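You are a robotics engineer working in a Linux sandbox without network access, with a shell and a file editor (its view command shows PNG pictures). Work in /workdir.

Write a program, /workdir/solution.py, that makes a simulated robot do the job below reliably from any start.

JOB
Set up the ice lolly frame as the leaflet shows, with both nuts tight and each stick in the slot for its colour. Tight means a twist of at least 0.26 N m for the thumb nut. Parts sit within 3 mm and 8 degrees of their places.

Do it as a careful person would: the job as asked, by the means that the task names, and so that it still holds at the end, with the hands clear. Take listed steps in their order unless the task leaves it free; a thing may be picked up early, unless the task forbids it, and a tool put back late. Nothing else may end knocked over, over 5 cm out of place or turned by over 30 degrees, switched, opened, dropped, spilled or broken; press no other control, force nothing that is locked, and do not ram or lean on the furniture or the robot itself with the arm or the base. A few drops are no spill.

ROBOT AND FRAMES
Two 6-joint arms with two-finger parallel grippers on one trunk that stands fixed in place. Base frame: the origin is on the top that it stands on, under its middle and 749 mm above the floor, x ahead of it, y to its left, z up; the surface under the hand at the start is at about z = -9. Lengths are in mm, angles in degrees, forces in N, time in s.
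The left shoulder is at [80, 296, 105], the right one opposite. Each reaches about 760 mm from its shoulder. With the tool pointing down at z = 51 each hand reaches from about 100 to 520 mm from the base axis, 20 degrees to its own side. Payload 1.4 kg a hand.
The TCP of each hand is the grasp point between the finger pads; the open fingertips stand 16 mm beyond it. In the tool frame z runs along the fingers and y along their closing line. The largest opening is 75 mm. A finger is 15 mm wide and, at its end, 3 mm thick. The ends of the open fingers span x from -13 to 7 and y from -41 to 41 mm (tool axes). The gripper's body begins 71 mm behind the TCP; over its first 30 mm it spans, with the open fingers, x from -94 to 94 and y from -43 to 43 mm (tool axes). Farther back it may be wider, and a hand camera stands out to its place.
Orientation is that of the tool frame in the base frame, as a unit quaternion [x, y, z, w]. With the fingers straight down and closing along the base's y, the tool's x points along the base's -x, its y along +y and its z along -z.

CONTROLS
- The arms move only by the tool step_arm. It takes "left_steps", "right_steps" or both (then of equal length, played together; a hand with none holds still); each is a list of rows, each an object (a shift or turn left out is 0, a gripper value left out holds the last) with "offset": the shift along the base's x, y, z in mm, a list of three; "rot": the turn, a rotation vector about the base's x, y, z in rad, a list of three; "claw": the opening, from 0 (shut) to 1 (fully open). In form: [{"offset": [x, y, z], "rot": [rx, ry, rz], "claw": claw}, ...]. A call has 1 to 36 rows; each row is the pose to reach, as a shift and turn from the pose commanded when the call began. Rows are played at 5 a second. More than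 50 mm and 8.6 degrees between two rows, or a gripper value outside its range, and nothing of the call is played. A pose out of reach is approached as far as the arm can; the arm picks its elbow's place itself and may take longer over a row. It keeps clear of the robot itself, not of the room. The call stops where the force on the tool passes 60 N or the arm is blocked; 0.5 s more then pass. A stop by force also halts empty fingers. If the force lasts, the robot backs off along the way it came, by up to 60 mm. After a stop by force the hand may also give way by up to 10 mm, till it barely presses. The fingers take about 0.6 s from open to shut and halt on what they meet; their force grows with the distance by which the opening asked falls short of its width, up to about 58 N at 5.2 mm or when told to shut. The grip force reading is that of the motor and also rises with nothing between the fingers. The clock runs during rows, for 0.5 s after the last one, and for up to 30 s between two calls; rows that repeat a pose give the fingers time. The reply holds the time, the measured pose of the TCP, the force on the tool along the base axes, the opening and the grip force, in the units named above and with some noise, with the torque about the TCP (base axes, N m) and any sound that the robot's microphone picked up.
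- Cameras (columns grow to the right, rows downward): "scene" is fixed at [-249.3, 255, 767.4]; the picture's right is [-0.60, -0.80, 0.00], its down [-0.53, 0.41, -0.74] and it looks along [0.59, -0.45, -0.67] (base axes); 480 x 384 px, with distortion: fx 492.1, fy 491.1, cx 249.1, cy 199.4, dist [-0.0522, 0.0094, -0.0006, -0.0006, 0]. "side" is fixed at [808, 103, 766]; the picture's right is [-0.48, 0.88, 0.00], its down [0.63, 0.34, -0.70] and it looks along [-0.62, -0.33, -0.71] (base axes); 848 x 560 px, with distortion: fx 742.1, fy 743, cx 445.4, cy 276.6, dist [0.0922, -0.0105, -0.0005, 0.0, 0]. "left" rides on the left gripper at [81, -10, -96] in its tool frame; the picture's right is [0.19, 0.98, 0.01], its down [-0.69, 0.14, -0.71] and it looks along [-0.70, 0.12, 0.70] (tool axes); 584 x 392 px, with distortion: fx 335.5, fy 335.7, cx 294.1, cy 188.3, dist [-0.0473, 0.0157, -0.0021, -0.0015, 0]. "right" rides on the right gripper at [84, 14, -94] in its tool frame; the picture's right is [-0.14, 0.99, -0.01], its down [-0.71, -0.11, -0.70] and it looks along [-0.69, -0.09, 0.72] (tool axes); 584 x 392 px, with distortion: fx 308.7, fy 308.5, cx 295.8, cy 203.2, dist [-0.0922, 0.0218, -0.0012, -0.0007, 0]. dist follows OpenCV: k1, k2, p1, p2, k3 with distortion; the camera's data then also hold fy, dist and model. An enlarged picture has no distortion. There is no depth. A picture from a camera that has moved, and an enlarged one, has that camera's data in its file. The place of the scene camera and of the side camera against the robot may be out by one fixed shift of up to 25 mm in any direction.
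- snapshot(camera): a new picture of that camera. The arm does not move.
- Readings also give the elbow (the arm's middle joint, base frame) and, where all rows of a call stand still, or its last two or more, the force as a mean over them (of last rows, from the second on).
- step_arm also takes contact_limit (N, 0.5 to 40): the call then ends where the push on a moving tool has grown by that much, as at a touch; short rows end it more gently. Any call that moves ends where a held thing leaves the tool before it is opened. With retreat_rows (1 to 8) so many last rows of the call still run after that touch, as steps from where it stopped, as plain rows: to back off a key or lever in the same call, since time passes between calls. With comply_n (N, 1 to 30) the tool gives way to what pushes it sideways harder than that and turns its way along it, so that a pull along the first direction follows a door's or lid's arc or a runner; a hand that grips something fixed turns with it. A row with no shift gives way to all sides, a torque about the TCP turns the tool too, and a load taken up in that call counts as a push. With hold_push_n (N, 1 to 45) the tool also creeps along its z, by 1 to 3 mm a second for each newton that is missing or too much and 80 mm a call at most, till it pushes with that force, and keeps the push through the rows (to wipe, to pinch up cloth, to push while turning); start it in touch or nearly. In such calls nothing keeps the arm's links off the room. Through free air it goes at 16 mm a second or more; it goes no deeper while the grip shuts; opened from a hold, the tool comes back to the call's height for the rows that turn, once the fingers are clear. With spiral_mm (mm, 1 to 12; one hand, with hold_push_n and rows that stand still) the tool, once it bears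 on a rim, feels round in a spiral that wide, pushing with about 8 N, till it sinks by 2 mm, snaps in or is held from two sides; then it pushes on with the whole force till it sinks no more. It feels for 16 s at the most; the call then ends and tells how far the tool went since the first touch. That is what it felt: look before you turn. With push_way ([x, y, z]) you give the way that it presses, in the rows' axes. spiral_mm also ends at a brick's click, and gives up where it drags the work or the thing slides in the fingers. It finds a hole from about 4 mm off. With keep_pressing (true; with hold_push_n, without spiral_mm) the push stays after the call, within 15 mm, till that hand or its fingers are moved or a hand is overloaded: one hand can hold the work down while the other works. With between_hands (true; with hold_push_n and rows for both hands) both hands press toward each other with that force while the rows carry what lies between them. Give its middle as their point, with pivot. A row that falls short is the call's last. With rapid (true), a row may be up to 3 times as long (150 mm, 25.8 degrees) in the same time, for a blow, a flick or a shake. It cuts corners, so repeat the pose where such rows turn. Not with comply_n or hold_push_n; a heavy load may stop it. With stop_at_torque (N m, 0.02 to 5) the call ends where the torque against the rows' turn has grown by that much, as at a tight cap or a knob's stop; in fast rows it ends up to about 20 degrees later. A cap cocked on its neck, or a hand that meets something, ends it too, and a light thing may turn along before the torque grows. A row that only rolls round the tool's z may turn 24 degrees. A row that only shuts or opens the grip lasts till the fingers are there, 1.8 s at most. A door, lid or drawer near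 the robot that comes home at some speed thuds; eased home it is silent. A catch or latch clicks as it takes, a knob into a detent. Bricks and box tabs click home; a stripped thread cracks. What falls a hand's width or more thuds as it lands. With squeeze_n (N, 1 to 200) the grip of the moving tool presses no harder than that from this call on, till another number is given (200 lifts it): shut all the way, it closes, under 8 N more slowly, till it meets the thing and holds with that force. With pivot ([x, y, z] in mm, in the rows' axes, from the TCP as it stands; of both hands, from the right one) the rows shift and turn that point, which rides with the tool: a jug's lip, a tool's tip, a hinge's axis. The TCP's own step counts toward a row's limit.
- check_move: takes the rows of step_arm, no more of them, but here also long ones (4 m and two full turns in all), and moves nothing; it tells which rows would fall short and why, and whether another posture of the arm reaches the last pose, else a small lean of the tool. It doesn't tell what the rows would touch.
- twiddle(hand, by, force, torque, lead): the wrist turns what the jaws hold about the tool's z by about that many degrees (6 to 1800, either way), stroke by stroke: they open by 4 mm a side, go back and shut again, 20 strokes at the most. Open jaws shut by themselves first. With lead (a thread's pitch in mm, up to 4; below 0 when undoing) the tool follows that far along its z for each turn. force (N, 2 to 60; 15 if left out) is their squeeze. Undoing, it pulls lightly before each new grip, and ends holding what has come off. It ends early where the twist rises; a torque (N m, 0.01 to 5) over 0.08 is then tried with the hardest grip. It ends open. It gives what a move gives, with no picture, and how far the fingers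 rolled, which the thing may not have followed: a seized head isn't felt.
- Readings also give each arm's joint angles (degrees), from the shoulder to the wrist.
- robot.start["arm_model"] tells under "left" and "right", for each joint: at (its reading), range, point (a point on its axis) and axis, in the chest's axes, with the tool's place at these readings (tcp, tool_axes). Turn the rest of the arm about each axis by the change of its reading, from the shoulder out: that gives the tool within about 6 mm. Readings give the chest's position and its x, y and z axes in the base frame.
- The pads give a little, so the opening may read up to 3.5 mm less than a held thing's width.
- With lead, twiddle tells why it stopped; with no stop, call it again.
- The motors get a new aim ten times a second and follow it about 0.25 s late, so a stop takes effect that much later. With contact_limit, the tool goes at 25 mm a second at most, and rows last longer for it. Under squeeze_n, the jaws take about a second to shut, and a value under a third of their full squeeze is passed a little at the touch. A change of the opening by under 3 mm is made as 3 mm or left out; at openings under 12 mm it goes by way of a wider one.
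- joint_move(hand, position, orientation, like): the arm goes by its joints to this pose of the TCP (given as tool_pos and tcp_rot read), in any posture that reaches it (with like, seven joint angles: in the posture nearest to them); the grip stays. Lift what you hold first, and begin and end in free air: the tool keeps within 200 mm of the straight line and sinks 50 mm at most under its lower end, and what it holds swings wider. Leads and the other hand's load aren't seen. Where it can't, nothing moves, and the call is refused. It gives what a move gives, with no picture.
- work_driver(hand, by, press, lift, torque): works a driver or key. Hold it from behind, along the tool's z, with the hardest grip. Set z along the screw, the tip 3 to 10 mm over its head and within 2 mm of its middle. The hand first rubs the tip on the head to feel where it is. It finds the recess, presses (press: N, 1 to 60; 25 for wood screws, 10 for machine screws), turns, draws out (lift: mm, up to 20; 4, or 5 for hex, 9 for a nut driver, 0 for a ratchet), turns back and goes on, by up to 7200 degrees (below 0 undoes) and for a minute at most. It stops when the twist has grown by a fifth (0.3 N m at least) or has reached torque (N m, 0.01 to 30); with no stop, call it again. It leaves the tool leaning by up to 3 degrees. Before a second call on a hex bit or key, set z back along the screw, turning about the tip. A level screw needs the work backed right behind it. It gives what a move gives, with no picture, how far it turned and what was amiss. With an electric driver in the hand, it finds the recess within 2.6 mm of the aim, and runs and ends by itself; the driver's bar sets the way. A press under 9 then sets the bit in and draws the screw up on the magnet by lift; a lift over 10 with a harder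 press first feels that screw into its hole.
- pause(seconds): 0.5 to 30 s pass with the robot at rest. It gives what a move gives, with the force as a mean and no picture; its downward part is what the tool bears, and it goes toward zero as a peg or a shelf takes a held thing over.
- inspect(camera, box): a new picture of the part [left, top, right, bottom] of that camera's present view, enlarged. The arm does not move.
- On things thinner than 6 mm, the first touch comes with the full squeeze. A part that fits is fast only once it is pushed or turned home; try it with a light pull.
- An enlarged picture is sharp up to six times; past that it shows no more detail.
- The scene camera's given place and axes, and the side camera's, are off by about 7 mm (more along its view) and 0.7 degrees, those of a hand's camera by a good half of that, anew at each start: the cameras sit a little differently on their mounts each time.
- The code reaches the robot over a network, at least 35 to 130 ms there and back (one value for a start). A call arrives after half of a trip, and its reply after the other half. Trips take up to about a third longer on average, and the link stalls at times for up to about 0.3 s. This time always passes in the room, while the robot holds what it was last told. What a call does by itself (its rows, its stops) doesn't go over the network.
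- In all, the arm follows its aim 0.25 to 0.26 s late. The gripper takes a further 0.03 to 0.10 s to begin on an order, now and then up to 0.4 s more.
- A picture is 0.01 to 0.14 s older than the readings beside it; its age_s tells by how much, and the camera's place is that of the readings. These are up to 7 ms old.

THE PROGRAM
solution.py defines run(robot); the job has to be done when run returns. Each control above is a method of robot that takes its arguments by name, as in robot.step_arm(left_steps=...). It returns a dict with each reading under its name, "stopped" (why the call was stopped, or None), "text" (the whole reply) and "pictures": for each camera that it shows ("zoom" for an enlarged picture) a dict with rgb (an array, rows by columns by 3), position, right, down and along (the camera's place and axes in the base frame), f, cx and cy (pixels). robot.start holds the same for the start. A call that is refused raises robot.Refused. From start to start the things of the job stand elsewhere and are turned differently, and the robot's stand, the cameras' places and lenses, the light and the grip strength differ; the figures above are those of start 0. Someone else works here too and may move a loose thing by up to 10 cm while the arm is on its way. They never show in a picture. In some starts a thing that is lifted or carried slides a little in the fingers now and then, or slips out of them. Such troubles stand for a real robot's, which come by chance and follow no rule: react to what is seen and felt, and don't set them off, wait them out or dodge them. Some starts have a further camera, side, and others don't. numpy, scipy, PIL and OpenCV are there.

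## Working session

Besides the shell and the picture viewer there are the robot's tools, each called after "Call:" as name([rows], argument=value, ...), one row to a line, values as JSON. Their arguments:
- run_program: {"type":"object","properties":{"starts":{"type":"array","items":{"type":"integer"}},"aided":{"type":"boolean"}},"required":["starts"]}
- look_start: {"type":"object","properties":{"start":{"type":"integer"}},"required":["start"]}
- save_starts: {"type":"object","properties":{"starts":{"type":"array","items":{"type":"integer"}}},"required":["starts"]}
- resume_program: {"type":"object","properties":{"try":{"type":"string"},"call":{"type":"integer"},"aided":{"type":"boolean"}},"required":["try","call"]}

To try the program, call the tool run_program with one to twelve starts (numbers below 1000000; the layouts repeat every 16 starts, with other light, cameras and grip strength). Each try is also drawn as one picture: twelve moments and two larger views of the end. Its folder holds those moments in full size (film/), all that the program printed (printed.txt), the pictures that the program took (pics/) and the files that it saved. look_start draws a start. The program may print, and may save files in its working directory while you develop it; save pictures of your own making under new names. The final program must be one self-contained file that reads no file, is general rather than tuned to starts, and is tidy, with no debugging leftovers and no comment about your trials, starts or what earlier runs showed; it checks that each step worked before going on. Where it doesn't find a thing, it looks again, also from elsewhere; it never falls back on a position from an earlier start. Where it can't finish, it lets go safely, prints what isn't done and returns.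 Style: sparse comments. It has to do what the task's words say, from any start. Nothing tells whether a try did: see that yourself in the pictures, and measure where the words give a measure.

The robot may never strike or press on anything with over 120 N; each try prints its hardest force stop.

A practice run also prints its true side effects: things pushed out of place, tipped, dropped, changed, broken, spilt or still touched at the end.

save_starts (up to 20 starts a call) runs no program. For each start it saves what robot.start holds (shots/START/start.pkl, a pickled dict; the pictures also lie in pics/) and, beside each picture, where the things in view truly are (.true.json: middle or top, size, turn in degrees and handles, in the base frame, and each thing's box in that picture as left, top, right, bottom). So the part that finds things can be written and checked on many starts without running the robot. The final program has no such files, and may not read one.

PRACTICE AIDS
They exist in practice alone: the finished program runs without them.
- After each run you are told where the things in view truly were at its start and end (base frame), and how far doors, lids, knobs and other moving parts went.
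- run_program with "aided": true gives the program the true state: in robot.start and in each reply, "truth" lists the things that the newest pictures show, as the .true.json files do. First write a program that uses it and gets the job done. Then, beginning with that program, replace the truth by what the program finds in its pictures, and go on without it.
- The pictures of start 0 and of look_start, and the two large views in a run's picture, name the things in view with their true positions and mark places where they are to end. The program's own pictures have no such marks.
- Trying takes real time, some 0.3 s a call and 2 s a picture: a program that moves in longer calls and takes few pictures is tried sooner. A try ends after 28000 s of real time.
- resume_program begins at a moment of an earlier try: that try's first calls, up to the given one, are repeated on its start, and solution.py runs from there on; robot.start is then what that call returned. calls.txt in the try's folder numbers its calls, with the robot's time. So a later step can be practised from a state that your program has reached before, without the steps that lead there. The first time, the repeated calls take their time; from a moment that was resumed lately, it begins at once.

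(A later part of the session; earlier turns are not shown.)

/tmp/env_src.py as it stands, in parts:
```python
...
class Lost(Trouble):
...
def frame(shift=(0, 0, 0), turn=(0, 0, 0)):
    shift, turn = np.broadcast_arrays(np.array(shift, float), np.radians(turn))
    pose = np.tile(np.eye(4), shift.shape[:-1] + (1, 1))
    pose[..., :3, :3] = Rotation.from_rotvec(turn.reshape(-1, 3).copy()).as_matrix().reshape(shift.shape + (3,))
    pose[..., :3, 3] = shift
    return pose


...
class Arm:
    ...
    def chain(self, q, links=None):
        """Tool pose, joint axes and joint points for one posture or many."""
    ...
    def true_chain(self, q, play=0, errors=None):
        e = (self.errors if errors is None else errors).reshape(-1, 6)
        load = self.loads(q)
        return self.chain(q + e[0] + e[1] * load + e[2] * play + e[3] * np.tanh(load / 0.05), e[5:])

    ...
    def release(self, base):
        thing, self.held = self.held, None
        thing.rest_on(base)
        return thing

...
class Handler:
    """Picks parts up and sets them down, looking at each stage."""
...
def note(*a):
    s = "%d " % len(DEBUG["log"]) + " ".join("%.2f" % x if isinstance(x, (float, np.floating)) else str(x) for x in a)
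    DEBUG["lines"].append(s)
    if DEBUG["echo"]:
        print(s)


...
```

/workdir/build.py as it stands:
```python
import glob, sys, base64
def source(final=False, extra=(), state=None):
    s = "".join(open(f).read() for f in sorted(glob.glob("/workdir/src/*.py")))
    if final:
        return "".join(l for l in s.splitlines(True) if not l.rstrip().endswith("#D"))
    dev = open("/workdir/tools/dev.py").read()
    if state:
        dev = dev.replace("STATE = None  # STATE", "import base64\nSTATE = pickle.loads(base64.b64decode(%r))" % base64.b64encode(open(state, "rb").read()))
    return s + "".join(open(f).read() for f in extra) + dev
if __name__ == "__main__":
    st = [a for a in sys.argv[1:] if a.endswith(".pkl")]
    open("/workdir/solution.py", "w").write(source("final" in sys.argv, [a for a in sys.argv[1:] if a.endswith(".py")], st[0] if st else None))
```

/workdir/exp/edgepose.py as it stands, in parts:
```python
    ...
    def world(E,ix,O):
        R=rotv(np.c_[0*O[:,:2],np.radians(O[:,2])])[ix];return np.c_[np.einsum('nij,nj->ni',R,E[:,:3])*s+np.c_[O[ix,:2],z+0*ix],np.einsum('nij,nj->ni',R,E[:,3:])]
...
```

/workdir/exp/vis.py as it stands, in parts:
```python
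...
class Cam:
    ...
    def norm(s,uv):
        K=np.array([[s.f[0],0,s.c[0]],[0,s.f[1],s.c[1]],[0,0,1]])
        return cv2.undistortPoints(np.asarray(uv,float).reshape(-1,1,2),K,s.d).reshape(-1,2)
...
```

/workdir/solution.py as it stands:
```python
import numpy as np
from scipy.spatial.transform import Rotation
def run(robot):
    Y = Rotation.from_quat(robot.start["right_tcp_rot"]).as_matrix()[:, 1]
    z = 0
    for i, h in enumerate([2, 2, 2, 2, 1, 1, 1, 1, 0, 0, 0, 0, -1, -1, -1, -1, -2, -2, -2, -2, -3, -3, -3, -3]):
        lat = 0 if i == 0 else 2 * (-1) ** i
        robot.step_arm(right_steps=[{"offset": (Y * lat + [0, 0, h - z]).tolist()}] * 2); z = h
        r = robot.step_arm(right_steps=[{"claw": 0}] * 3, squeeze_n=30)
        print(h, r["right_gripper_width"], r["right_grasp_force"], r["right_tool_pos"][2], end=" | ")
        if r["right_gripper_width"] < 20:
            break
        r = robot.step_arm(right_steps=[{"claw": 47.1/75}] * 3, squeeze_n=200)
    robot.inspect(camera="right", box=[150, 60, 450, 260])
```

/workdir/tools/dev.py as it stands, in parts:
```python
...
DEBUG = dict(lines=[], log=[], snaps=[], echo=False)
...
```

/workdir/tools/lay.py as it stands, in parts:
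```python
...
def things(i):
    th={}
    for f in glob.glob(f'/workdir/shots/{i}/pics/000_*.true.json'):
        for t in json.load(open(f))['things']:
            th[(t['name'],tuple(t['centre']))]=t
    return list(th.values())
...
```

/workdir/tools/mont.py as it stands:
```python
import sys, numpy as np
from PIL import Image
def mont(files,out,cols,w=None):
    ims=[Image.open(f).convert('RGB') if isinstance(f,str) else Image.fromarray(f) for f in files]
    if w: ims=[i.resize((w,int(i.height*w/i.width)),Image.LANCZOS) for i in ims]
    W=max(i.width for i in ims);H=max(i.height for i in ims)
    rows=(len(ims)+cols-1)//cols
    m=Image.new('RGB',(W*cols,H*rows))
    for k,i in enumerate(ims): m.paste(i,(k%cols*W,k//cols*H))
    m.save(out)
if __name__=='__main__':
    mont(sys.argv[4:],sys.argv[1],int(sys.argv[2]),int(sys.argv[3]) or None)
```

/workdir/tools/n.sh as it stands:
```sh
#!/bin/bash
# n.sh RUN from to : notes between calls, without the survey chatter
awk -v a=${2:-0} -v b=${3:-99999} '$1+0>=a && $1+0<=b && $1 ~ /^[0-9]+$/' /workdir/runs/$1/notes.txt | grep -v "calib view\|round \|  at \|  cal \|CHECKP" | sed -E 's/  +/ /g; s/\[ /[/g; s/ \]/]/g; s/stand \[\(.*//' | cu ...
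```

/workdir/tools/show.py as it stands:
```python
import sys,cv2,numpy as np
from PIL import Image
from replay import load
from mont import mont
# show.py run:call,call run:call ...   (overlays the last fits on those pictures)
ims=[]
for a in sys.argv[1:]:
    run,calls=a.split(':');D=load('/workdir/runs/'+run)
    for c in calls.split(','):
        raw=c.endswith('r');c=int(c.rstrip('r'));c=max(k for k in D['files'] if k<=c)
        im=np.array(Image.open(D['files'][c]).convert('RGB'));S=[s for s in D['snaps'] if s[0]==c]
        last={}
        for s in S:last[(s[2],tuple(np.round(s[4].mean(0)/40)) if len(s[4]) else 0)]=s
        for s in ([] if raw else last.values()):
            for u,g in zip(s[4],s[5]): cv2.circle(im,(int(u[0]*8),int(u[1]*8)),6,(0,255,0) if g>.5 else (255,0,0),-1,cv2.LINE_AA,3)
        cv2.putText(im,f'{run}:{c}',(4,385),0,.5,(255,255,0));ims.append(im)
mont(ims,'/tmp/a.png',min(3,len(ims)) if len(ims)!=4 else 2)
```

```bash
cd /workdir && export OMP_NUM_THREADS=1 && cat > exp/moulddrop.py <<'EOF'


# ---- practice only: let moulds fall on purpose, to exercise the recovery
DROP = dict(left=None, done=set(), rng=None)
_arm_run, _pick, _do = Arm.run, Handler.pick, Job.do


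def _pick2(self, arm, thing, grasp):
    DROP["left"] = None
    rng = np.random.default_rng(int(self.world.scale * 1e6) + len(DEBUG["job"].todo))
    if thing.kind == "mould" and thing not in DROP["done"] and rng.random() < 0.7 and not DROP.get("busy"):
        far = 130 + norm((thing.pose - self.world.all("stand")[0].pose @ frame((DROP["x"], 0, 0)))[:2, 3])
        DROP["left"] = rng.uniform(30, 70) if rng.random() < 0.7 else rng.uniform(70, far)
    DROP["done"].add(thing)
    return _pick(self, arm, thing, grasp)


def _run2(self, path, width=None, **options):
    path = np.atleast_2d(path)
    if self.held and DROP["left"] is not None and not options:
        way = np.cumsum(norm(np.diff(self.chain(np.vstack([self.aim, path]))[0][:, :3, 3], axis=0), axis=1))
        if way[-1] > DROP["left"]:
            k = int((way > DROP["left"]).argmax())
            path = np.vstack([path[:k + 2]] + [path[:k + 2][-1]] * 4)
            DROP["left"], DROP["busy"], thing = None, True, self.held
            note("DROP", thing, self.true_chain(path[k])[0][:3, 3])
            _arm_run(self, path, np.array([0] * k + [self.width + 8] * (len(path) - k), float))
            self.robot.pause(seconds=2)
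            self.release(None)
            r = self.robot.snapshot(camera="scene")
            note("   LIES", [(t["centre"], t["yaw"], t["tilt"]) for t in r.get("truth", []) if t["name"].endswith(str(thing)) and t["tilt"] > 2])
            raise Lost(thing)
        DROP["left"] -= way[-1]
    return _arm_run(self, path, width, **options)


def _do2(self, step):
    if getattr(step, "kind", 0) not in ("rack", "mould"):
        return
    DROP["busy"], DROP["x"] = False, getattr(step, "x", 0)
    try:
        _do(self, step)
    except Exception as e:
        note("SKIP", step, traceback.format_exc() if not isinstance(e, Trouble) else e)
        print("SKIP", e)
        r = self.arm.robot.snapshot(camera="scene")
        if self.arm.held or step.kind in PLATES:
            raise
        if self.missing in self.world.things and self.missing.kind == step.kind:
            self.world.things.remove(self.missing)
        self.missing = None


Arm.run, Handler.pick, Job.do = _run2, _pick2, _do2
EOF
cd tools && (timeout 570 python3 mcl.py mould 6 0,1,2,3,4,5,6,7 > /tmp/m1.txt 2>&1 & timeout 570 python3 mcl.py mould 6 8,9,10,11,12,13,14,15 > /tmp/m2.txt 2>&1; wait; cat /tmp/m1.txt /tmp/m2.txt); cd ..; python3 build.py exp/moulddrop.py
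```

```text
1 3 ok [402.  96.] rel [-264.   80.] dir -108 [('l', 90, 12), ('r', -40, 72)] [0.0, 0.15, 0.05] 15s
48 ok, other arm, relay [1.   0.02 0.56]
8 1 ok [176.  44.] rel [-253. -138.] dir -168 [('l', 84, 74), ('l', 52, 76)] [0.0, 0.089, 0.17] 15s
10 5 ok [328.  37.] rel [-230.    9.] dir 122 [('l', -65, 32), ('l', -40, 77), ('l', 40, 77)] [0.0, 0.15, 0.03, 0.336, 0.39] 31s
12 1 ok [232. -68.] rel [-172.  -82.] dir 118 [('l', -65, 12), ('l', -65, 32), ('l', 64, 79)] [0.0, 0.004, 0.0, 0.021, 0.16] 37s
48 ok, other arm, relay [1.   0.06 0.54]
```

Call:
run_program(starts=[111,112,113,114,115,117,120,122,124,125], aided=true)

```text
start 111: the program ran to its end; ended at 885 s after 461 calls; force stops 0; side effects: none; picture: runs/031_start111/film.png
truly, at the start (base frame, mm): mould stand middle [321.0, 146.0, 54.0], turned -97.0 degrees; mould rack middle [201.0, 157.0, -2.0], turned -99.0 degrees; slotted cover middle [425.0, 136.0, -2.0], turned -97.0 degrees; lolly mould middle [230.0, 366.0, 34.0], turned -80.0 degrees; green stick middle [269.0, -65.0, 52.0], turned -96.0 degrees; lolly mould middle [189.0, 463.0, 34.0], turned -101.0 degrees; yellow stick middle [342.0, -73.0, 52.0], turned -96.0 degrees; lolly mould middle [291.0, 357.0, 34.0], turned -95.0 degrees; red stick middle [197.0, -57.0, 52.0], turned -96.0 degrees; lolly mould middle [322.0, 458.0, 34.0], turned -92.0 degrees; red stick middle [233.0, -61.0, 52.0], turned -96.0 degrees; lolly mould middle [430.0, 346.0, 34.0], turned -110.0 degrees; yellow stick middle [378.0, -77.0, 52.0], turned -96.0 degrees; lolly mould middle [367.0, 384.0, 34.0], turned -97.0 degrees; green stick middle [306.0, -69.0, 52.0], turned -96.0 degrees; thumb nut middle [148.0, -116.0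, 1.0], turned -101.0 degrees
truly, at the end (base frame, mm): mould stand middle [321.0, 146.0, 54.0], turned -97.0 degrees; mould rack middle [321.0, 147.0, 66.0], turned -97.0 degrees; slotted cover middle [425.0, 136.0, -2.0], turned -97.0 degrees; lolly mould middle [307.0, 36.0, 49.0], turned -103.0 degrees; green stick middle [269.0, -65.0, 52.0], turned -96.0 degrees; lolly mould middle [333.0, 259.0, 49.0], turned -144.0 degrees; yellow stick middle [342.0, -73.0, 52.0], turned -96.0 degrees; lolly mould middle [324.0, 169.0, 49.0], turned 8.0 degrees; red stick middle [197.0, -57.0, 52.0], turned -96.0 degrees; lolly mould middle [313.0, 80.0, 49.0], turned -111.0 degrees; red stick middle [233.0, -61.0, 52.0], turned -96.0 degrees; lolly mould middle [328.0, 214.0, 49.0], turned -83.0 degrees; yellow stick middle [378.0, -77.0, 52.0], turned -96.0 degrees; lolly mould middle [318.0, 125.0, 49.0], turned -51.0 degrees; green stick middle [306.0, -69.0, 52.0], turned -96.0 degrees; thumb nut middle [148.0, -116.0, 1.0], turned -101.0 degrees
The frame is set up.

start 112: the program ran to its end; ended at 979 s after 510 calls; force stops 0; side effects: none; picture: runs/031_start112/film.png
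truly, at the start (base frame, mm): mould stand middle [349.0, -218.0, 46.0], turned -89.0 degrees; mould rack middle [203.0, -227.0, -4.0], turned -84.0 degrees; slotted cover middle [434.0, -215.0, -4.0], turned -90.0 degrees; lolly mould middle [214.0, -19.0, 28.0], turned -81.0 degrees; green stick middle [303.0, -448.0, 45.0], turned -87.0 degrees; lolly mould middle [349.0, 108.0, 28.0], turned -114.0 degrees; yellow stick middle [368.0, -445.0, 45.0], turned -87.0 degrees; lolly mould middle [285.0, -28.0, 28.0], turned -116.0 degrees; red stick middle [237.0, -452.0, 45.0], turned -87.0 degrees; lolly mould middle [205.0, 52.0, 28.0], turned -73.0 degrees; red stick middle [270.0, -450.0, 45.0], turned -87.0 degrees; lolly mould middle [444.0, -14.0, 28.0], turned -90.0 degrees; yellow stick middle [401.0, -443.0, 45.0], turned -87.0 degrees; lolly mould middle [394.0, 45.0, 28.0], turned -108.0 degrees; green stick middle [335.0, -446.0, 45.0], turned -87.0 degrees; thumb nut middle [378.0, -523.0, -1.0], turned -75.0 degrees
truly, at the end (base frame, mm): mould stand middle [349.0, -218.0, 46.0], turned -89.0 degrees; mould rack middle [348.0, -219.0, 58.0], turned -89.0 degrees; slotted cover middle [434.0, -215.0, -4.0], turned -90.0 degrees; lolly mould middle [349.0, -320.0, 42.0], turned -87.0 degrees; green stick middle [303.0, -448.0, 45.0], turned -87.0 degrees; lolly mould middle [346.0, -158.0, 42.0], turned -114.0 degrees; yellow stick middle [368.0, -445.0, 45.0], turned -87.0 degrees; lolly mould middle [349.0, -279.0, 42.0], turned -117.0 degrees; red stick middle [237.0, -452.0, 45.0], turned -87.0 degrees; lolly mould middle [348.0, -240.0, 42.0], turned -72.0 degrees; red stick middle [270.0, -450.0, 45.0], turned -87.0 degrees; lolly mould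 middle [347.0, -199.0, 42.0], turned -83.0 degrees; yellow stick middle [401.0, -443.0, 45.0], turned -87.0 degrees; lolly mould middle [346.0, -118.0, 42.0], turned -40.0 degrees; green stick middle [335.0, -446.0, 45.0], turned -87.0 degrees; thumb nut middle [378.0, -523.0, -1.0], turned -75.0 degrees
The frame is set up.

start 113: the program ran to its end; ended at 771 s after 373 calls; force stops 0; side effects: none; picture: runs/031_start113/film.png
truly, at the start (base frame, mm): mould stand middle [336.0, -172.0, 51.0], turned -87.0 degrees; mould rack middle [199.0, -177.0, 0.0], turned -99.0 degrees; slotted cover middle [438.0, -169.0, 0.0], turned -88.0 degrees; lolly mould middle [181.0, 10.0, 33.0], turned -83.0 degrees; red stick middle [253.0, -411.0, 50.0], turned -85.0 degrees; lolly mould middle [100.0, 53.0, 33.0], turned -74.0 degrees; green stick middle [319.0, -406.0, 50.0], turned -85.0 degrees; lolly mould middle [264.0, 21.0, 33.0], turned -97.0 degrees; yellow stick middle [384.0, -400.0, 50.0], turned -85.0 degrees; lolly mould middle [180.0, 79.0, 33.0], turned -94.0 degrees; yellow stick middle [417.0, -398.0, 50.0], turned -85.0 degrees; lolly mould middle [341.0, 31.0, 33.0], turned -77.0 degrees; green stick middle [351.0, -403.0, 50.0], turned -85.0 degrees; lolly mould middle [423.0, 36.0, 33.0], turned -58.0 degrees; red stick middle [286.0, -409.0, 50.0], turned -85.0 degrees; thumb nut middle [108.0, -467.0, 3.0], turned -92.0 degrees
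truly, at the end (base frame, mm): mould stand middle [336.0, -172.0, 51.0], turned -87.0 degrees; mould rack middle [335.0, -173.0, 62.0], turned -87.0 degrees; slotted cover middle [438.0, -169.0, 0.0], turned -88.0 degrees; lolly mould middle [329.0, -71.0, 46.0], turned -17.0 degrees; red stick middle [253.0, -411.0, 50.0], turned -85.0 degrees; lolly mould middle [338.0, -235.0, 46.0], turned -89.0 degrees; green stick middle [319.0, -406.0, 50.0], turned -85.0 degrees; lolly mould middle [340.0, -275.0, 46.0], turned -100.0 degrees; yellow stick middle [384.0, -400.0, 50.0], turned -85.0 degrees; lolly mould middle [333.0, -112.0, 46.0], turned -39.0 degrees; yellow stick middle [417.0, -398.0, 50.0], turned -85.0 degrees; lolly mould middle [255.0, -216.0, 33.0], turned -50.0 degrees; green stick middle [351.0, -403.0, 50.0], turned -85.0 degrees; lolly mould middle [334.0, -153.0, 46.0], turned -54.0 degrees; red stick middle [286.0, -409.0, 50.0], turned -85.0 degrees; thumb nut middle [108.0, -467.0, 3.0], turned -92.0 degrees
SKIP the mould was not found again
The frame is set up.

start 114: the program ran to its end; ended at 859 s after 433 calls; force stops 0; side effects: none; picture: runs/031_start114/film.png
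truly, at the start (base frame, mm): mould stand middle [353.0, -184.0, 59.0], turned -85.0 degrees; mould rack middle [215.0, -189.0, 5.0], turned -75.0 degrees; slotted cover middle [442.0, -134.0, 5.0], turned -82.0 degrees; lolly mould middle [194.0, 17.0, 40.0], turned -78.0 degrees; green stick middle [322.0, -409.0, 58.0], turned -84.0 degrees; lolly mould middle [151.0, 81.0, 40.0], turned -85.0 degrees; yellow stick middle [390.0, -402.0, 58.0], turned -84.0 degrees; lolly mould middle [282.0, 22.0, 40.0], turned -96.0 degrees; red stick middle [252.0, -416.0, 58.0], turned -84.0 degrees; lolly mould middle [210.0, 114.0, 40.0], turned -73.0 degrees; red stick middle [285.0, -412.0, 58.0], turned -84.0 degrees; lolly mould middle [350.0, 44.0, 40.0], turned -88.0 degrees; yellow stick middle [428.0, -399.0, 58.0], turned -84.0 degrees; lolly mould middle [318.0, 113.0, 40.0], turned -81.0 degrees; green stick middle [355.0, -406.0, 58.0], turned -84.0 degrees; thumb nut middle [219.0, -489.0, 8.0], turned -82.0 degrees
truly, at the end (base frame, mm): mould stand middle [353.0, -184.0, 59.0], turned -85.0 degrees; mould rack middle [352.0, -185.0, 71.0], turned -85.0 degrees; slotted cover middle [442.0, -134.0, 5.0], turned -82.0 degrees; lolly mould middle [361.0, -294.0, 54.0], turned -75.0 degrees; green stick middle [322.0, -409.0, 58.0], turned -84.0 degrees; lolly mould middle [343.0, -76.0, 54.0], turned 25.0 degrees; yellow stick middle [390.0, -402.0, 58.0], turned -84.0 degrees; lolly mould middle [357.0, -250.0, 54.0], turned -104.0 degrees; red stick middle [252.0, -416.0, 58.0], turned -84.0 degrees; lolly mould middle [351.0, -163.0, 54.0], turned 22.0 degrees; red stick middle [285.0, -412.0, 58.0], turned -84.0 degrees; lolly mould middle [355.0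, -207.0, 54.0], turned -89.0 degrees; yellow stick middle [428.0, -399.0, 58.0], turned -84.0 degrees; lolly mould middle [347.0, -119.0, 54.0], turned -67.0 degrees; green stick middle [355.0, -406.0, 58.0], turned -84.0 degrees; thumb nut middle [219.0, -489.0, 8.0], turned -82.0 degrees
The frame is set up.

start 115: the program ran to its end; ended at 560 s after 325 calls; force stops 0; side effects: none; picture: runs/031_start115/film.png
truly, at the start (base frame, mm): mould stand middle [353.0, 108.0, 48.0], turned -106.0 degrees; mould rack middle [227.0, 152.0, -2.0], turned -110.0 degrees; slotted cover middle [446.0, 101.0, -2.0], turned -102.0 degrees; lolly mould middle [246.0, 366.0, 30.0], turned -114.0 degrees; red stick middle [194.0, -61.0, 46.0], turned -104.0 degrees; lolly mould middle [163.0, 368.0, 30.0], turned -127.0 degrees; green stick middle [257.0, -77.0, 46.0], turned -104.0 degrees; lolly mould middle [499.0, 304.0, 30.0], turned -112.0 degrees; yellow stick middle [320.0, -92.0, 46.0], turned -104.0 degrees; lolly mould middle [353.0, 335.0, 30.0], turned -74.0 degrees; yellow stick middle [351.0, -100.0, 46.0], turned -104.0 degrees; lolly mould middle [425.0, 300.0, 30.0], turned -117.0 degrees; green stick middle [288.0, -85.0, 46.0], turned -104.0 degrees; lolly mould middle [414.0, 388.0, 30.0], turned -83.0 degrees; red stick middle [226.0, -69.0, 46.0], turned -104.0 degrees; thumb nut middle [94.0, -75.0, 1.0], turned -116.0 degrees
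truly, at the end (base frame, mm): mould stand middle [353.0, 108.0, 48.0], turned -106.0 degrees; mould rack middle [353.0, 109.0, 59.0], turned -106.0 degrees; slotted cover middle [446.0, 101.0, -2.0], turned -102.0 degrees; lolly mould middle [381.0, 205.0, 43.0], turned 16.0 degrees; red stick middle [194.0, -61.0, 46.0], turned -104.0 degrees; lolly mould middle [358.0, 128.0, 43.0], turned -158.0 degrees; green stick middle [257.0, -77.0, 46.0], turned -104.0 degrees; lolly mould middle [370.0, 166.0, 43.0], turned -104.0 degrees; yellow stick middle [320.0, -92.0, 46.0], turned -104.0 degrees; lolly mould middle [326.0, 14.0, 43.0], turned -91.0 degrees; yellow stick middle [351.0, -100.0, 46.0], turned -104.0 degrees; lolly mould middle [337.0, 52.0, 43.0], turned -138.0 degrees; green stick middle [288.0, -85.0, 46.0], turned -104.0 degrees; lolly mould middle [347.0, 90.0, 43.0], turned -104.0 degrees; red stick middle [226.0, -69.0, 46.0], turned -104.0 degrees; thumb nut middle [94.0, -75.0, 1.0], turned -116.0 degrees
The frame is set up.

start 117: the program ran to its end; ended at 911 s after 409 calls; force stops 0; side effects: none; picture: runs/031_start117/film.png
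truly, at the start (base frame, mm): mould stand middle [307.0, -234.0, 50.0], turned -93.0 degrees; mould rack middle [198.0, -228.0, -2.0], turned -82.0 degrees; slotted cover middle [420.0, -188.0, -2.0], turned -91.0 degrees; lolly mould middle [207.0, -26.0, 31.0], turned -92.0 degrees; red stick middle [222.0, -444.0, 49.0], turned -90.0 degrees; lolly mould middle [323.0, 113.0, 31.0], turned -101.0 degrees; green stick middle [291.0, -444.0, 49.0], turned -90.0 degrees; lolly mould middle [267.0, -18.0, 31.0], turned -71.0 degrees; yellow stick middle [358.0, -443.0, 49.0], turned -90.0 degrees; lolly mould middle [186.0, 58.0, 31.0], turned -93.0 degrees; yellow stick middle [394.0, -443.0, 49.0], turned -90.0 degrees; lolly mould middle [333.0, -21.0, 31.0], turned -90.0 degrees; green stick middle [325.0, -443.0, 49.0], turned -90.0 degrees; lolly mould middle [460.0, 58.0, 31.0], turned -72.0 degrees; red stick middle [254.0, -444.0, 49.0], turned -90.0 degrees; thumb nut middle [232.0, -565.0, 1.0], turned -92.0 degrees
truly, at the end (base frame, mm): mould stand middle [307.0, -234.0, 50.0], turned -93.0 degrees; mould rack middle [307.0, -234.0, 62.0], turned -93.0 degrees; slotted cover middle [420.0, -188.0, -2.0], turned -91.0 degrees; lolly mould middle [309.0, -171.0, 46.0], turned 11.0 degrees; red stick middle [222.0, -444.0, 49.0], turned -90.0 degrees; lolly mould middle [305.0, -256.0, 46.0], turned -104.0 degrees; green stick middle [291.0, -444.0, 49.0], turned -90.0 degrees; lolly mould middle [301.0, -340.0, 46.0], turned -65.0 degrees; yellow stick middle [358.0, -443.0, 49.0], turned -90.0 degrees; lolly mould middle [303.0, -298.0, 46.0], turned -98.0 degrees; yellow stick middle [394.0, -443.0, 49.0], turned -90.0 degrees; lolly mould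 middle [311.0, -128.0, 46.0], turned 50.0 degrees; green stick middle [325.0, -443.0, 49.0], turned -90.0 degrees; lolly mould middle [353.0, -170.0, 14.0], turned -37.0 degrees; red stick middle [254.0, -444.0, 49.0], turned -90.0 degrees; thumb nut middle [232.0, -565.0, 1.0], turned -92.0 degrees
SKIP the mould was not found again
The frame is set up.

start 120: the program ran to its end; ended at 971 s after 477 calls; force stops 0; side effects: none; picture: runs/031_start120/film.png
truly, at the start (base frame, mm): mould stand middle [318.0, -206.0, 49.0], turned -89.0 degrees; mould rack middle [205.0, -213.0, -4.0], turned -82.0 degrees; slotted cover middle [438.0, -159.0, -4.0], turned -85.0 degrees; lolly mould middle [202.0, -14.0, 30.0], turned -92.0 degrees; red stick middle [282.0, -431.0, 48.0], turned -81.0 degrees; lolly mould middle [103.0, -10.0, 30.0], turned -84.0 degrees; green stick middle [350.0, -420.0, 48.0], turned -81.0 degrees; lolly mould middle [272.0, 4.0, 30.0], turned -83.0 degrees; yellow stick middle [419.0, -410.0, 48.0], turned -81.0 degrees; lolly mould middle [206.0, 63.0, 30.0], turned -94.0 degrees; yellow stick middle [453.0, -405.0, 48.0], turned -81.0 degrees; lolly mould middle [348.0, -6.0, 30.0], turned -87.0 degrees; green stick middle [385.0, -415.0, 48.0], turned -81.0 degrees; lolly mould middle [291.0, 84.0, 30.0], turned -72.0 degrees; red stick middle [316.0, -426.0, 48.0], turned -81.0 degrees; thumb nut middle [244.0, -513.0, -1.0], turned -95.0 degrees
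truly, at the end (base frame, mm): mould stand middle [318.0, -206.0, 49.0], turned -89.0 degrees; mould rack middle [317.0, -206.0, 61.0], turned -89.0 degrees; slotted cover middle [444.0, -158.0, -4.0], turned -84.0 degrees; lolly mould middle [319.0, -313.0, 45.0], turned -102.0 degrees; red stick middle [282.0, -431.0, 48.0], turned -81.0 degrees; lolly mould middle [315.0, -99.0, 45.0], turned 168.0 degrees; green stick middle [350.0, -420.0, 48.0], turned -81.0 degrees; lolly mould middle [315.0, -142.0, 45.0], turned -117.0 degrees; yellow stick middle [419.0, -410.0, 48.0], turned -81.0 degrees; lolly mould middle [319.0, -270.0, 45.0], turned -93.0 degrees; yellow stick middle [453.0, -405.0, 48.0], turned -81.0 degrees; lolly mould middle [318.0, -228.0, 45.0], turned -94.0 degrees; green stick middle [385.0, -415.0, 48.0], turned -81.0 degrees; lolly mould middle [316.0, -185.0, 45.0], turned -78.0 degrees; red stick middle [316.0, -426.0, 48.0], turned -81.0 degrees; thumb nut middle [244.0, -513.0, -1.0], turned -95.0 degrees
The frame is set up.

start 122: the program ran to its end; ended at 1041 s after 515 calls; force stops 0; side effects: none; picture: runs/031_start122/film.png
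truly, at the start (base frame, mm): mould stand middle [331.0, -194.0, 57.0], turned -87.0 degrees; mould rack middle [229.0, -206.0, 3.0], turned -81.0 degrees; slotted cover middle [428.0, -185.0, 3.0], turned -85.0 degrees; lolly mould middle [217.0, 3.0, 37.0], turned -85.0 degrees; green stick middle [308.0, -417.0, 56.0], turned -89.0 degrees; lolly mould middle [130.0, 39.0, 37.0], turned -87.0 degrees; yellow stick middle [378.0, -416.0, 56.0], turned -89.0 degrees; lolly mould middle [285.0, 22.0, 37.0], turned -83.0 degrees; red stick middle [237.0, -419.0, 56.0], turned -89.0 degrees; lolly mould middle [401.0, 129.0, 37.0], turned -105.0 degrees; red stick middle [272.0, -418.0, 56.0], turned -89.0 degrees; lolly mould middle [412.0, 25.0, 37.0], turned -90.0 degrees; yellow stick middle [413.0, -415.0, 56.0], turned -89.0 degrees; lolly mould middle [246.0, 121.0, 37.0], turned -83.0 degrees; green stick middle [343.0, -416.0, 56.0], turned -89.0 degrees; thumb nut middle [239.0, -509.0, 6.0], turned -82.0 degrees
truly, at the end (base frame, mm): mould stand middle [331.0, -194.0, 57.0], turned -87.0 degrees; mould rack middle [331.0, -195.0, 69.0], turned -87.0 degrees; slotted cover middle [428.0, -185.0, 3.0], turned -85.0 degrees; lolly mould middle [234.0, -193.0, 14.0], turned 60.0 degrees; green stick middle [308.0, -417.0, 56.0], turned -89.0 degrees; lolly mould middle [335.0, -261.0, 52.0], turned -102.0 degrees; yellow stick middle [378.0, -416.0, 56.0], turned -89.0 degrees; lolly mould middle [333.0, -216.0, 52.0], turned -75.0 degrees; red stick middle [237.0, -419.0, 56.0], turned -89.0 degrees; lolly mould middle [331.0, -173.0, 52.0], turned -104.0 degrees; red stick middle [272.0, -418.0, 56.0], turned -89.0 degrees; lolly mould middle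 [328.0, -130.0, 52.0], turned -6.0 degrees; yellow stick middle [413.0, -415.0, 56.0], turned -89.0 degrees; lolly mould middle [326.0, -86.0, 52.0], turned 1.0 degrees; green stick middle [343.0, -416.0, 56.0], turned -89.0 degrees; thumb nut middle [239.0, -509.0, 6.0], turned -82.0 degrees
SKIP the mould was not found again
The frame is set up.

start 124: the program ran to its end; ended at 661 s after 340 calls; force stops 0; side effects: none; picture: runs/031_start124/film.png
truly, at the start (base frame, mm): mould stand middle [289.0, -250.0, 60.0], turned -98.0 degrees; mould rack middle [204.0, -243.0, 4.0], turned -96.0 degrees; slotted cover middle [393.0, -261.0, 4.0], turned -96.0 degrees; lolly mould middle [156.0, -73.0, 40.0], turned -83.0 degrees; red stick middle [108.0, -449.0, 59.0], turned -98.0 degrees; lolly mould middle [126.0, 31.0, 40.0], turned -94.0 degrees; green stick middle [181.0, -460.0, 59.0], turned -98.0 degrees; lolly mould middle [258.0, -36.0, 40.0], turned -101.0 degrees; yellow stick middle [253.0, -470.0, 59.0], turned -98.0 degrees; lolly mould middle [192.0, 18.0, 40.0], turned -131.0 degrees; yellow stick middle [290.0, -476.0, 59.0], turned -98.0 degrees; lolly mould middle [329.0, -39.0, 40.0], turned -102.0 degrees; green stick middle [217.0, -465.0, 59.0], turned -98.0 degrees; lolly mould middle [325.0, 76.0, 40.0], turned -124.0 degrees; red stick middle [145.0, -455.0, 59.0], turned -98.0 degrees; thumb nut middle [132.0, -547.0, 7.0], turned -127.0 degrees
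truly, at the end (base frame, mm): mould stand middle [289.0, -250.0, 60.0], turned -98.0 degrees; mould rack middle [289.0, -249.0, 73.0], turned -98.0 degrees; slotted cover middle [393.0, -261.0, 4.0], turned -96.0 degrees; lolly mould middle [272.0, -361.0, 55.0], turned -104.0 degrees; red stick middle [108.0, -449.0, 59.0], turned -98.0 degrees; lolly mould middle [292.0, -228.0, 55.0], turned -111.0 degrees; green stick middle [181.0, -460.0, 59.0], turned -98.0 degrees; lolly mould middle [279.0, -316.0, 55.0], turned -103.0 degrees; yellow stick middle [253.0, -470.0, 59.0], turned -98.0 degrees; lolly mould middle [286.0, -273.0, 55.0], turned -124.0 degrees; yellow stick middle [290.0, -476.0, 59.0], turned -98.0 degrees; lolly mould middle [306.0, -138.0, 55.0], turned -80.0 degrees; green stick middle [217.0, -465.0, 59.0], turned -98.0 degrees; lolly mould middle [299.0, -182.0, 55.0], turned -126.0 degrees; red stick middle [145.0, -455.0, 59.0], turned -98.0 degrees; thumb nut middle [132.0, -547.0, 7.0], turned -127.0 degrees
The frame is set up.

start 125: the program ran to its end; ended at 390 s after 124 calls; force stops 0; side effects: none; picture: runs/031_start125/film.png
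truly, at the start (base frame, mm): mould stand middle [290.0, -187.0, 54.0], turned -91.0 degrees; mould rack middle [195.0, -186.0, -1.0], turned -91.0 degrees; slotted cover middle [391.0, -186.0, -1.0], turned -92.0 degrees; lolly mould middle [68.0, -90.0, 34.0], turned -63.0 degrees; red stick middle [172.0, -398.0, 52.0], turned -95.0 degrees; lolly mould middle [110.0, -20.0, 34.0], turned -93.0 degrees; yellow stick middle [315.0, -410.0, 52.0], turned -95.0 degrees; lolly mould middle [388.0, 22.0, 34.0], turned -86.0 degrees; green stick middle [243.0, -404.0, 52.0], turned -95.0 degrees; lolly mould middle [231.0, 134.0, 34.0], turned -111.0 degrees; green stick middle [279.0, -407.0, 52.0], turned -95.0 degrees; lolly mould middle [297.0, 27.0, 34.0], turned -80.0 degrees; yellow stick middle [351.0, -414.0, 52.0], turned -95.0 degrees; lolly mould middle [215.0, 57.0, 34.0], turned -126.0 degrees; red stick middle [207.0, -401.0, 52.0], turned -95.0 degrees; thumb nut middle [148.0, -474.0, 2.0], turned -115.0 degrees
truly, at the end (base frame, mm): mould stand middle [290.0, -187.0, 54.0], turned -91.0 degrees; mould rack middle [294.0, -136.0, 45.0], turned -91.0 degrees; slotted cover middle [391.0, -186.0, -1.0], turned -92.0 degrees; lolly mould middle [68.0, -90.0, 34.0], turned -63.0 degrees; red stick middle [172.0, -398.0, 52.0], turned -95.0 degrees; lolly mould middle [110.0, -20.0, 34.0], turned -93.0 degrees; yellow stick middle [315.0, -410.0, 52.0], turned -95.0 degrees; lolly mould middle [388.0, 22.0, 34.0], turned -86.0 degrees; green stick middle [243.0, -404.0, 52.0], turned -95.0 degrees; lolly mould middle [231.0, 134.0, 34.0], turned -111.0 degrees; green stick middle [279.0, -407.0, 52.0], turned -95.0 degrees; lolly mould middle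 [299.0, 35.0, 34.0], turned -77.0 degrees; yellow stick middle [351.0, -414.0, 52.0], turned -95.0 degrees; lolly mould middle [216.0, 56.0, 34.0], turned -125.0 degrees; red stick middle [207.0, -401.0, 52.0], turned -95.0 degrees; thumb nut middle [148.0, -474.0, 2.0], turned -115.0 degrees
SKIP the rack was not found again
Stopped: the rack was not found again. Not done: rack (1), mould (6), cover (1), nut (2), tightening of the nuts (1), stick (6).
```

```bash
cd /workdir; for r in runs/031_*; do echo $r drops $(grep -c " DROP" $r/notes.txt) lying $(grep "LIES" $r/notes.txt | grep -vc "\[\]") relays $(grep -c RELAY $r/notes.txt) troubles $(grep -c TROUBLE $r/notes.txt) left $(grep -c "left the tool" $r/notes.txt); done; tools/n.sh 031_start125 44 130 190; grep -n "lolly mould\|at mould" runs/031_start125/notes.txt | head
```

```text
runs/031_start111 drops 3 lying 2 relays 2 troubles 5 left 2
runs/031_start112 drops 4 lying 2 relays 2 troubles 6 left 0
runs/031_start113 drops 3 lying 3 relays 1 troubles 4 left 0
runs/031_start114 drops 3 lying 3 relays 2 troubles 5 left 0
runs/031_start115 drops 2 lying 2 relays 0 troubles 3 left 0
runs/031_start117 drops 3 lying 3 relays 1 troubles 6 left 0
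runs/031_start120 drops 2 lying 2 relays 3 troubles 6 left 1
runs/031_start122 drops 3 lying 3 relays 3 troubles 7 left 0
runs/031_start124 drops 2 lying 1 relays 1 troubles 2 left 0
runs/031_start125 drops 0 lying 0 relays 0 troubles 2 left 0
45 leaflet ['red', 'yellow', 'green', 'green', 'yellow', 'red'] [0.67 0.73 0.52 0.49 0.78 0.68]
45 STEP Step(kind='rack', colour=None, x=0, z=64, entry=114.4) [0.0, 0.94]
49 stand 0.82 [-0.43 -0.4 0.26 0. 0.01 0.14] [0.07 0.03 0.12 0.02 0.02 0.01]
49 pick rack right [176.91 -181.82 0. -0. -0. -90.07] tilt 0.00
51 sight rack 0.89 [-2.56 2.64 -0.32 0. -0. 0.26]
53 sight rack 0.87 [-5.88 0.83 -0.17 0. -0. -0.12]
55 sight rack 0.94 [-0.36 -0.41 0.22 0. -0. 0.14]
57 settle 2 [0.06 -0.1 0.34 0.08 -0.1 0.34]
58 shut 50.40 [-0.03 -0.25 0.21 -0.15 0.01 0.07] [0.3 0.15 -0.09 0.03 -0.03 0.02]
60 hold rack 50.40 [0.95 0.92 0.9] [0.04 0.13 -0.09 0.14 0.13 -0.13] 
62 hold rack 50.40 [0.92 0.89 0.87] [-0.03 0.44 -0.06 0.17 0.25 -0.13] 
62 attempt 0
64 hold rack 50.40 [0.93 0.9 0.88] [0.01 0.1 0.05 0.14 0.2 -0.19] 
66 settle 1 [0.27 -0.37 -0.33 -0.12 -0.37 0.4]
68 hold rack 50.40 [0.91 0.88 0.86] [0.02 0.28 0.15 -0.09 0.18 -0.22] 
68 entered [-151.22 -1.28 -6.15 150.45 -0.9 -6.56] [1.7 1.4 -0.5 -0.08 0.03 -0.01]
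69 down [-4.1 1.34 0.95 0.05 1.26 0.] [1.1 0.1 2.5 0.47 -0.05 -0.01]
72 seated 0.34 [4.31 -0.14 -1.63 -0.11 0.4 0.37]
72 TRUE mould rack [294.0, -136.0, 45.0] -91.00 tilt 13 [3.0, 87.0] off [18.8 45.4 -26.4] 
72 TROUBLE Lost the rack is not where it should be
85 measured 0.66 [0.44 2.33 -0. -0. -0. -0.45] [0.04 0.06 0.01 0.01 0.01 0.02]
92 seated 0.28 [-1.84 4.55 -1.08 -1.56 0.97 -0.41]
92 TRUE mould rack [294.0, -136.0, 45.0] -91.00 tilt 13 [3.0, 87.0] off [22.6 41.1 -26.7] 
96 again rack 120 10 []
100 again rack 120 10 []
106 again rack 240 15 []
114 again rack 420 20 [0.7]
120 close 0.53 [373.15 -218.69 -1.62 0.48 -0.48 88.37]
120 TRUE mould rack [294.0, -136.0, 45.0] -91.00 tilt 13 [3.0, 87.0] off [-79.2 82.7 41.3] 
120 TROUBLE Hopeless the rack was not found again
120 SKIP Step(kind='rack', colour=None, x=0, z=64, entry=114.4) the rack was not found again
121 Traceback (most recent call last):
124 real 738.09 cpu 177.88
50:42   at mould [ 48.67 -87.27  -0.    -0.     0.     7.51]
51:42   at mould [366.05  28.09  -0.    -0.     0.   -13.8 ]
52:42   at mould [208.84 138.25   0.    -0.     0.     7.37]
53:42   at mould [ 89.36 -16.86   0.    -0.    -0.    12.24]
54:42   at mould [275.89  32.05   0.    -0.    -0.     5.11]
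55:42   at mould [193.9   60.96   0.    -0.     0.    -7.87]
```

View /workdir/runs/031_start125/film.png

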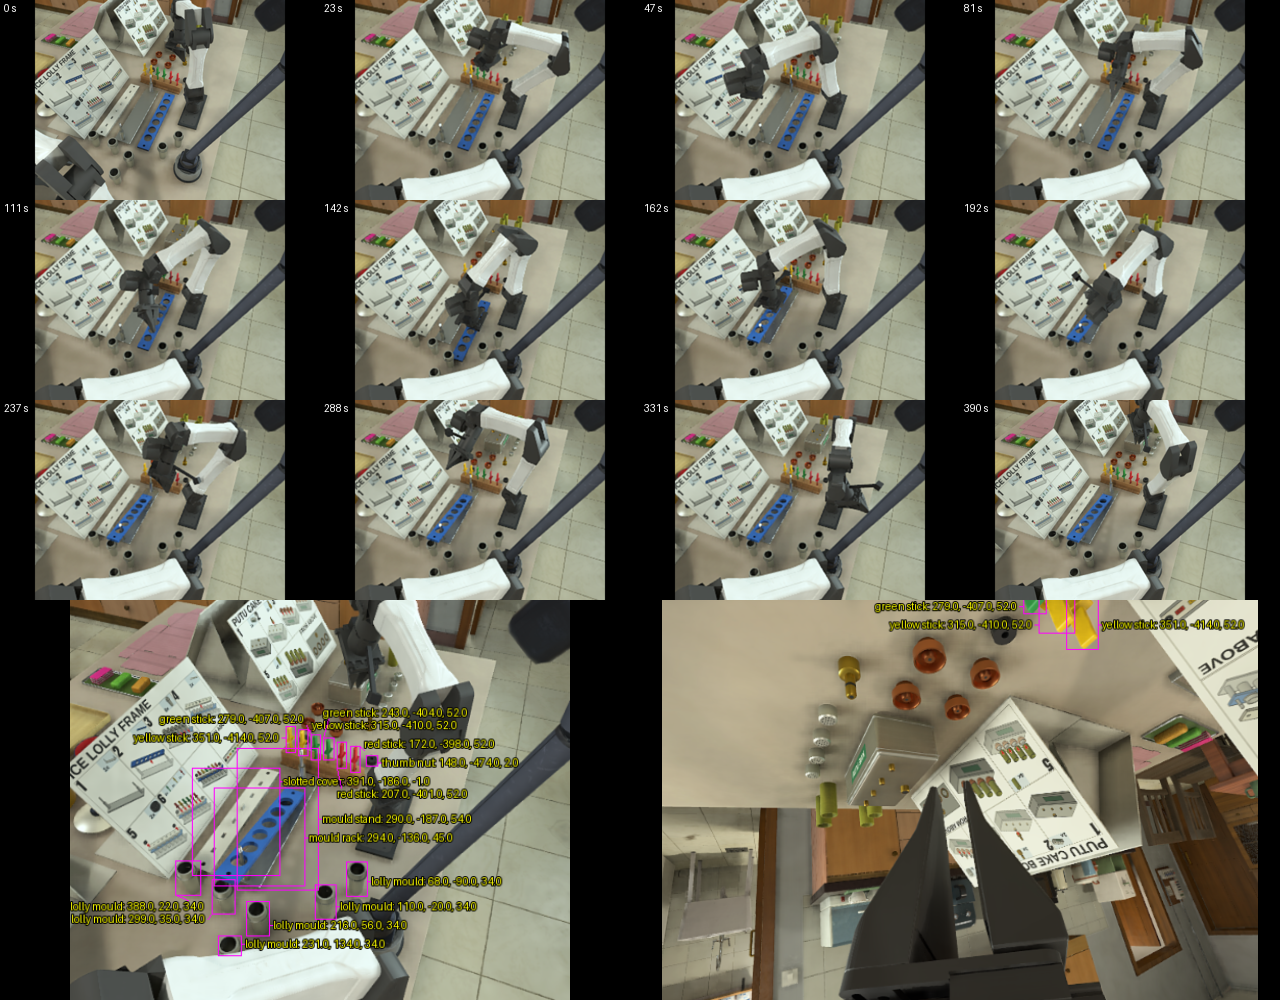

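```bash
cd /workdir && export OMP_NUM_THREADS=1 && grep " at rack\| at stand" runs/031_start125/notes.txt; python3 tools/show.py 031_start125:47r,49r,51,53,55,62
```

```text
42   at rack [ 176.91 -181.82    0.     -0.     -0.    -90.07]
42   at stand [ 271.85 -181.87   -0.01   -0.01    0.    -90.11]
```

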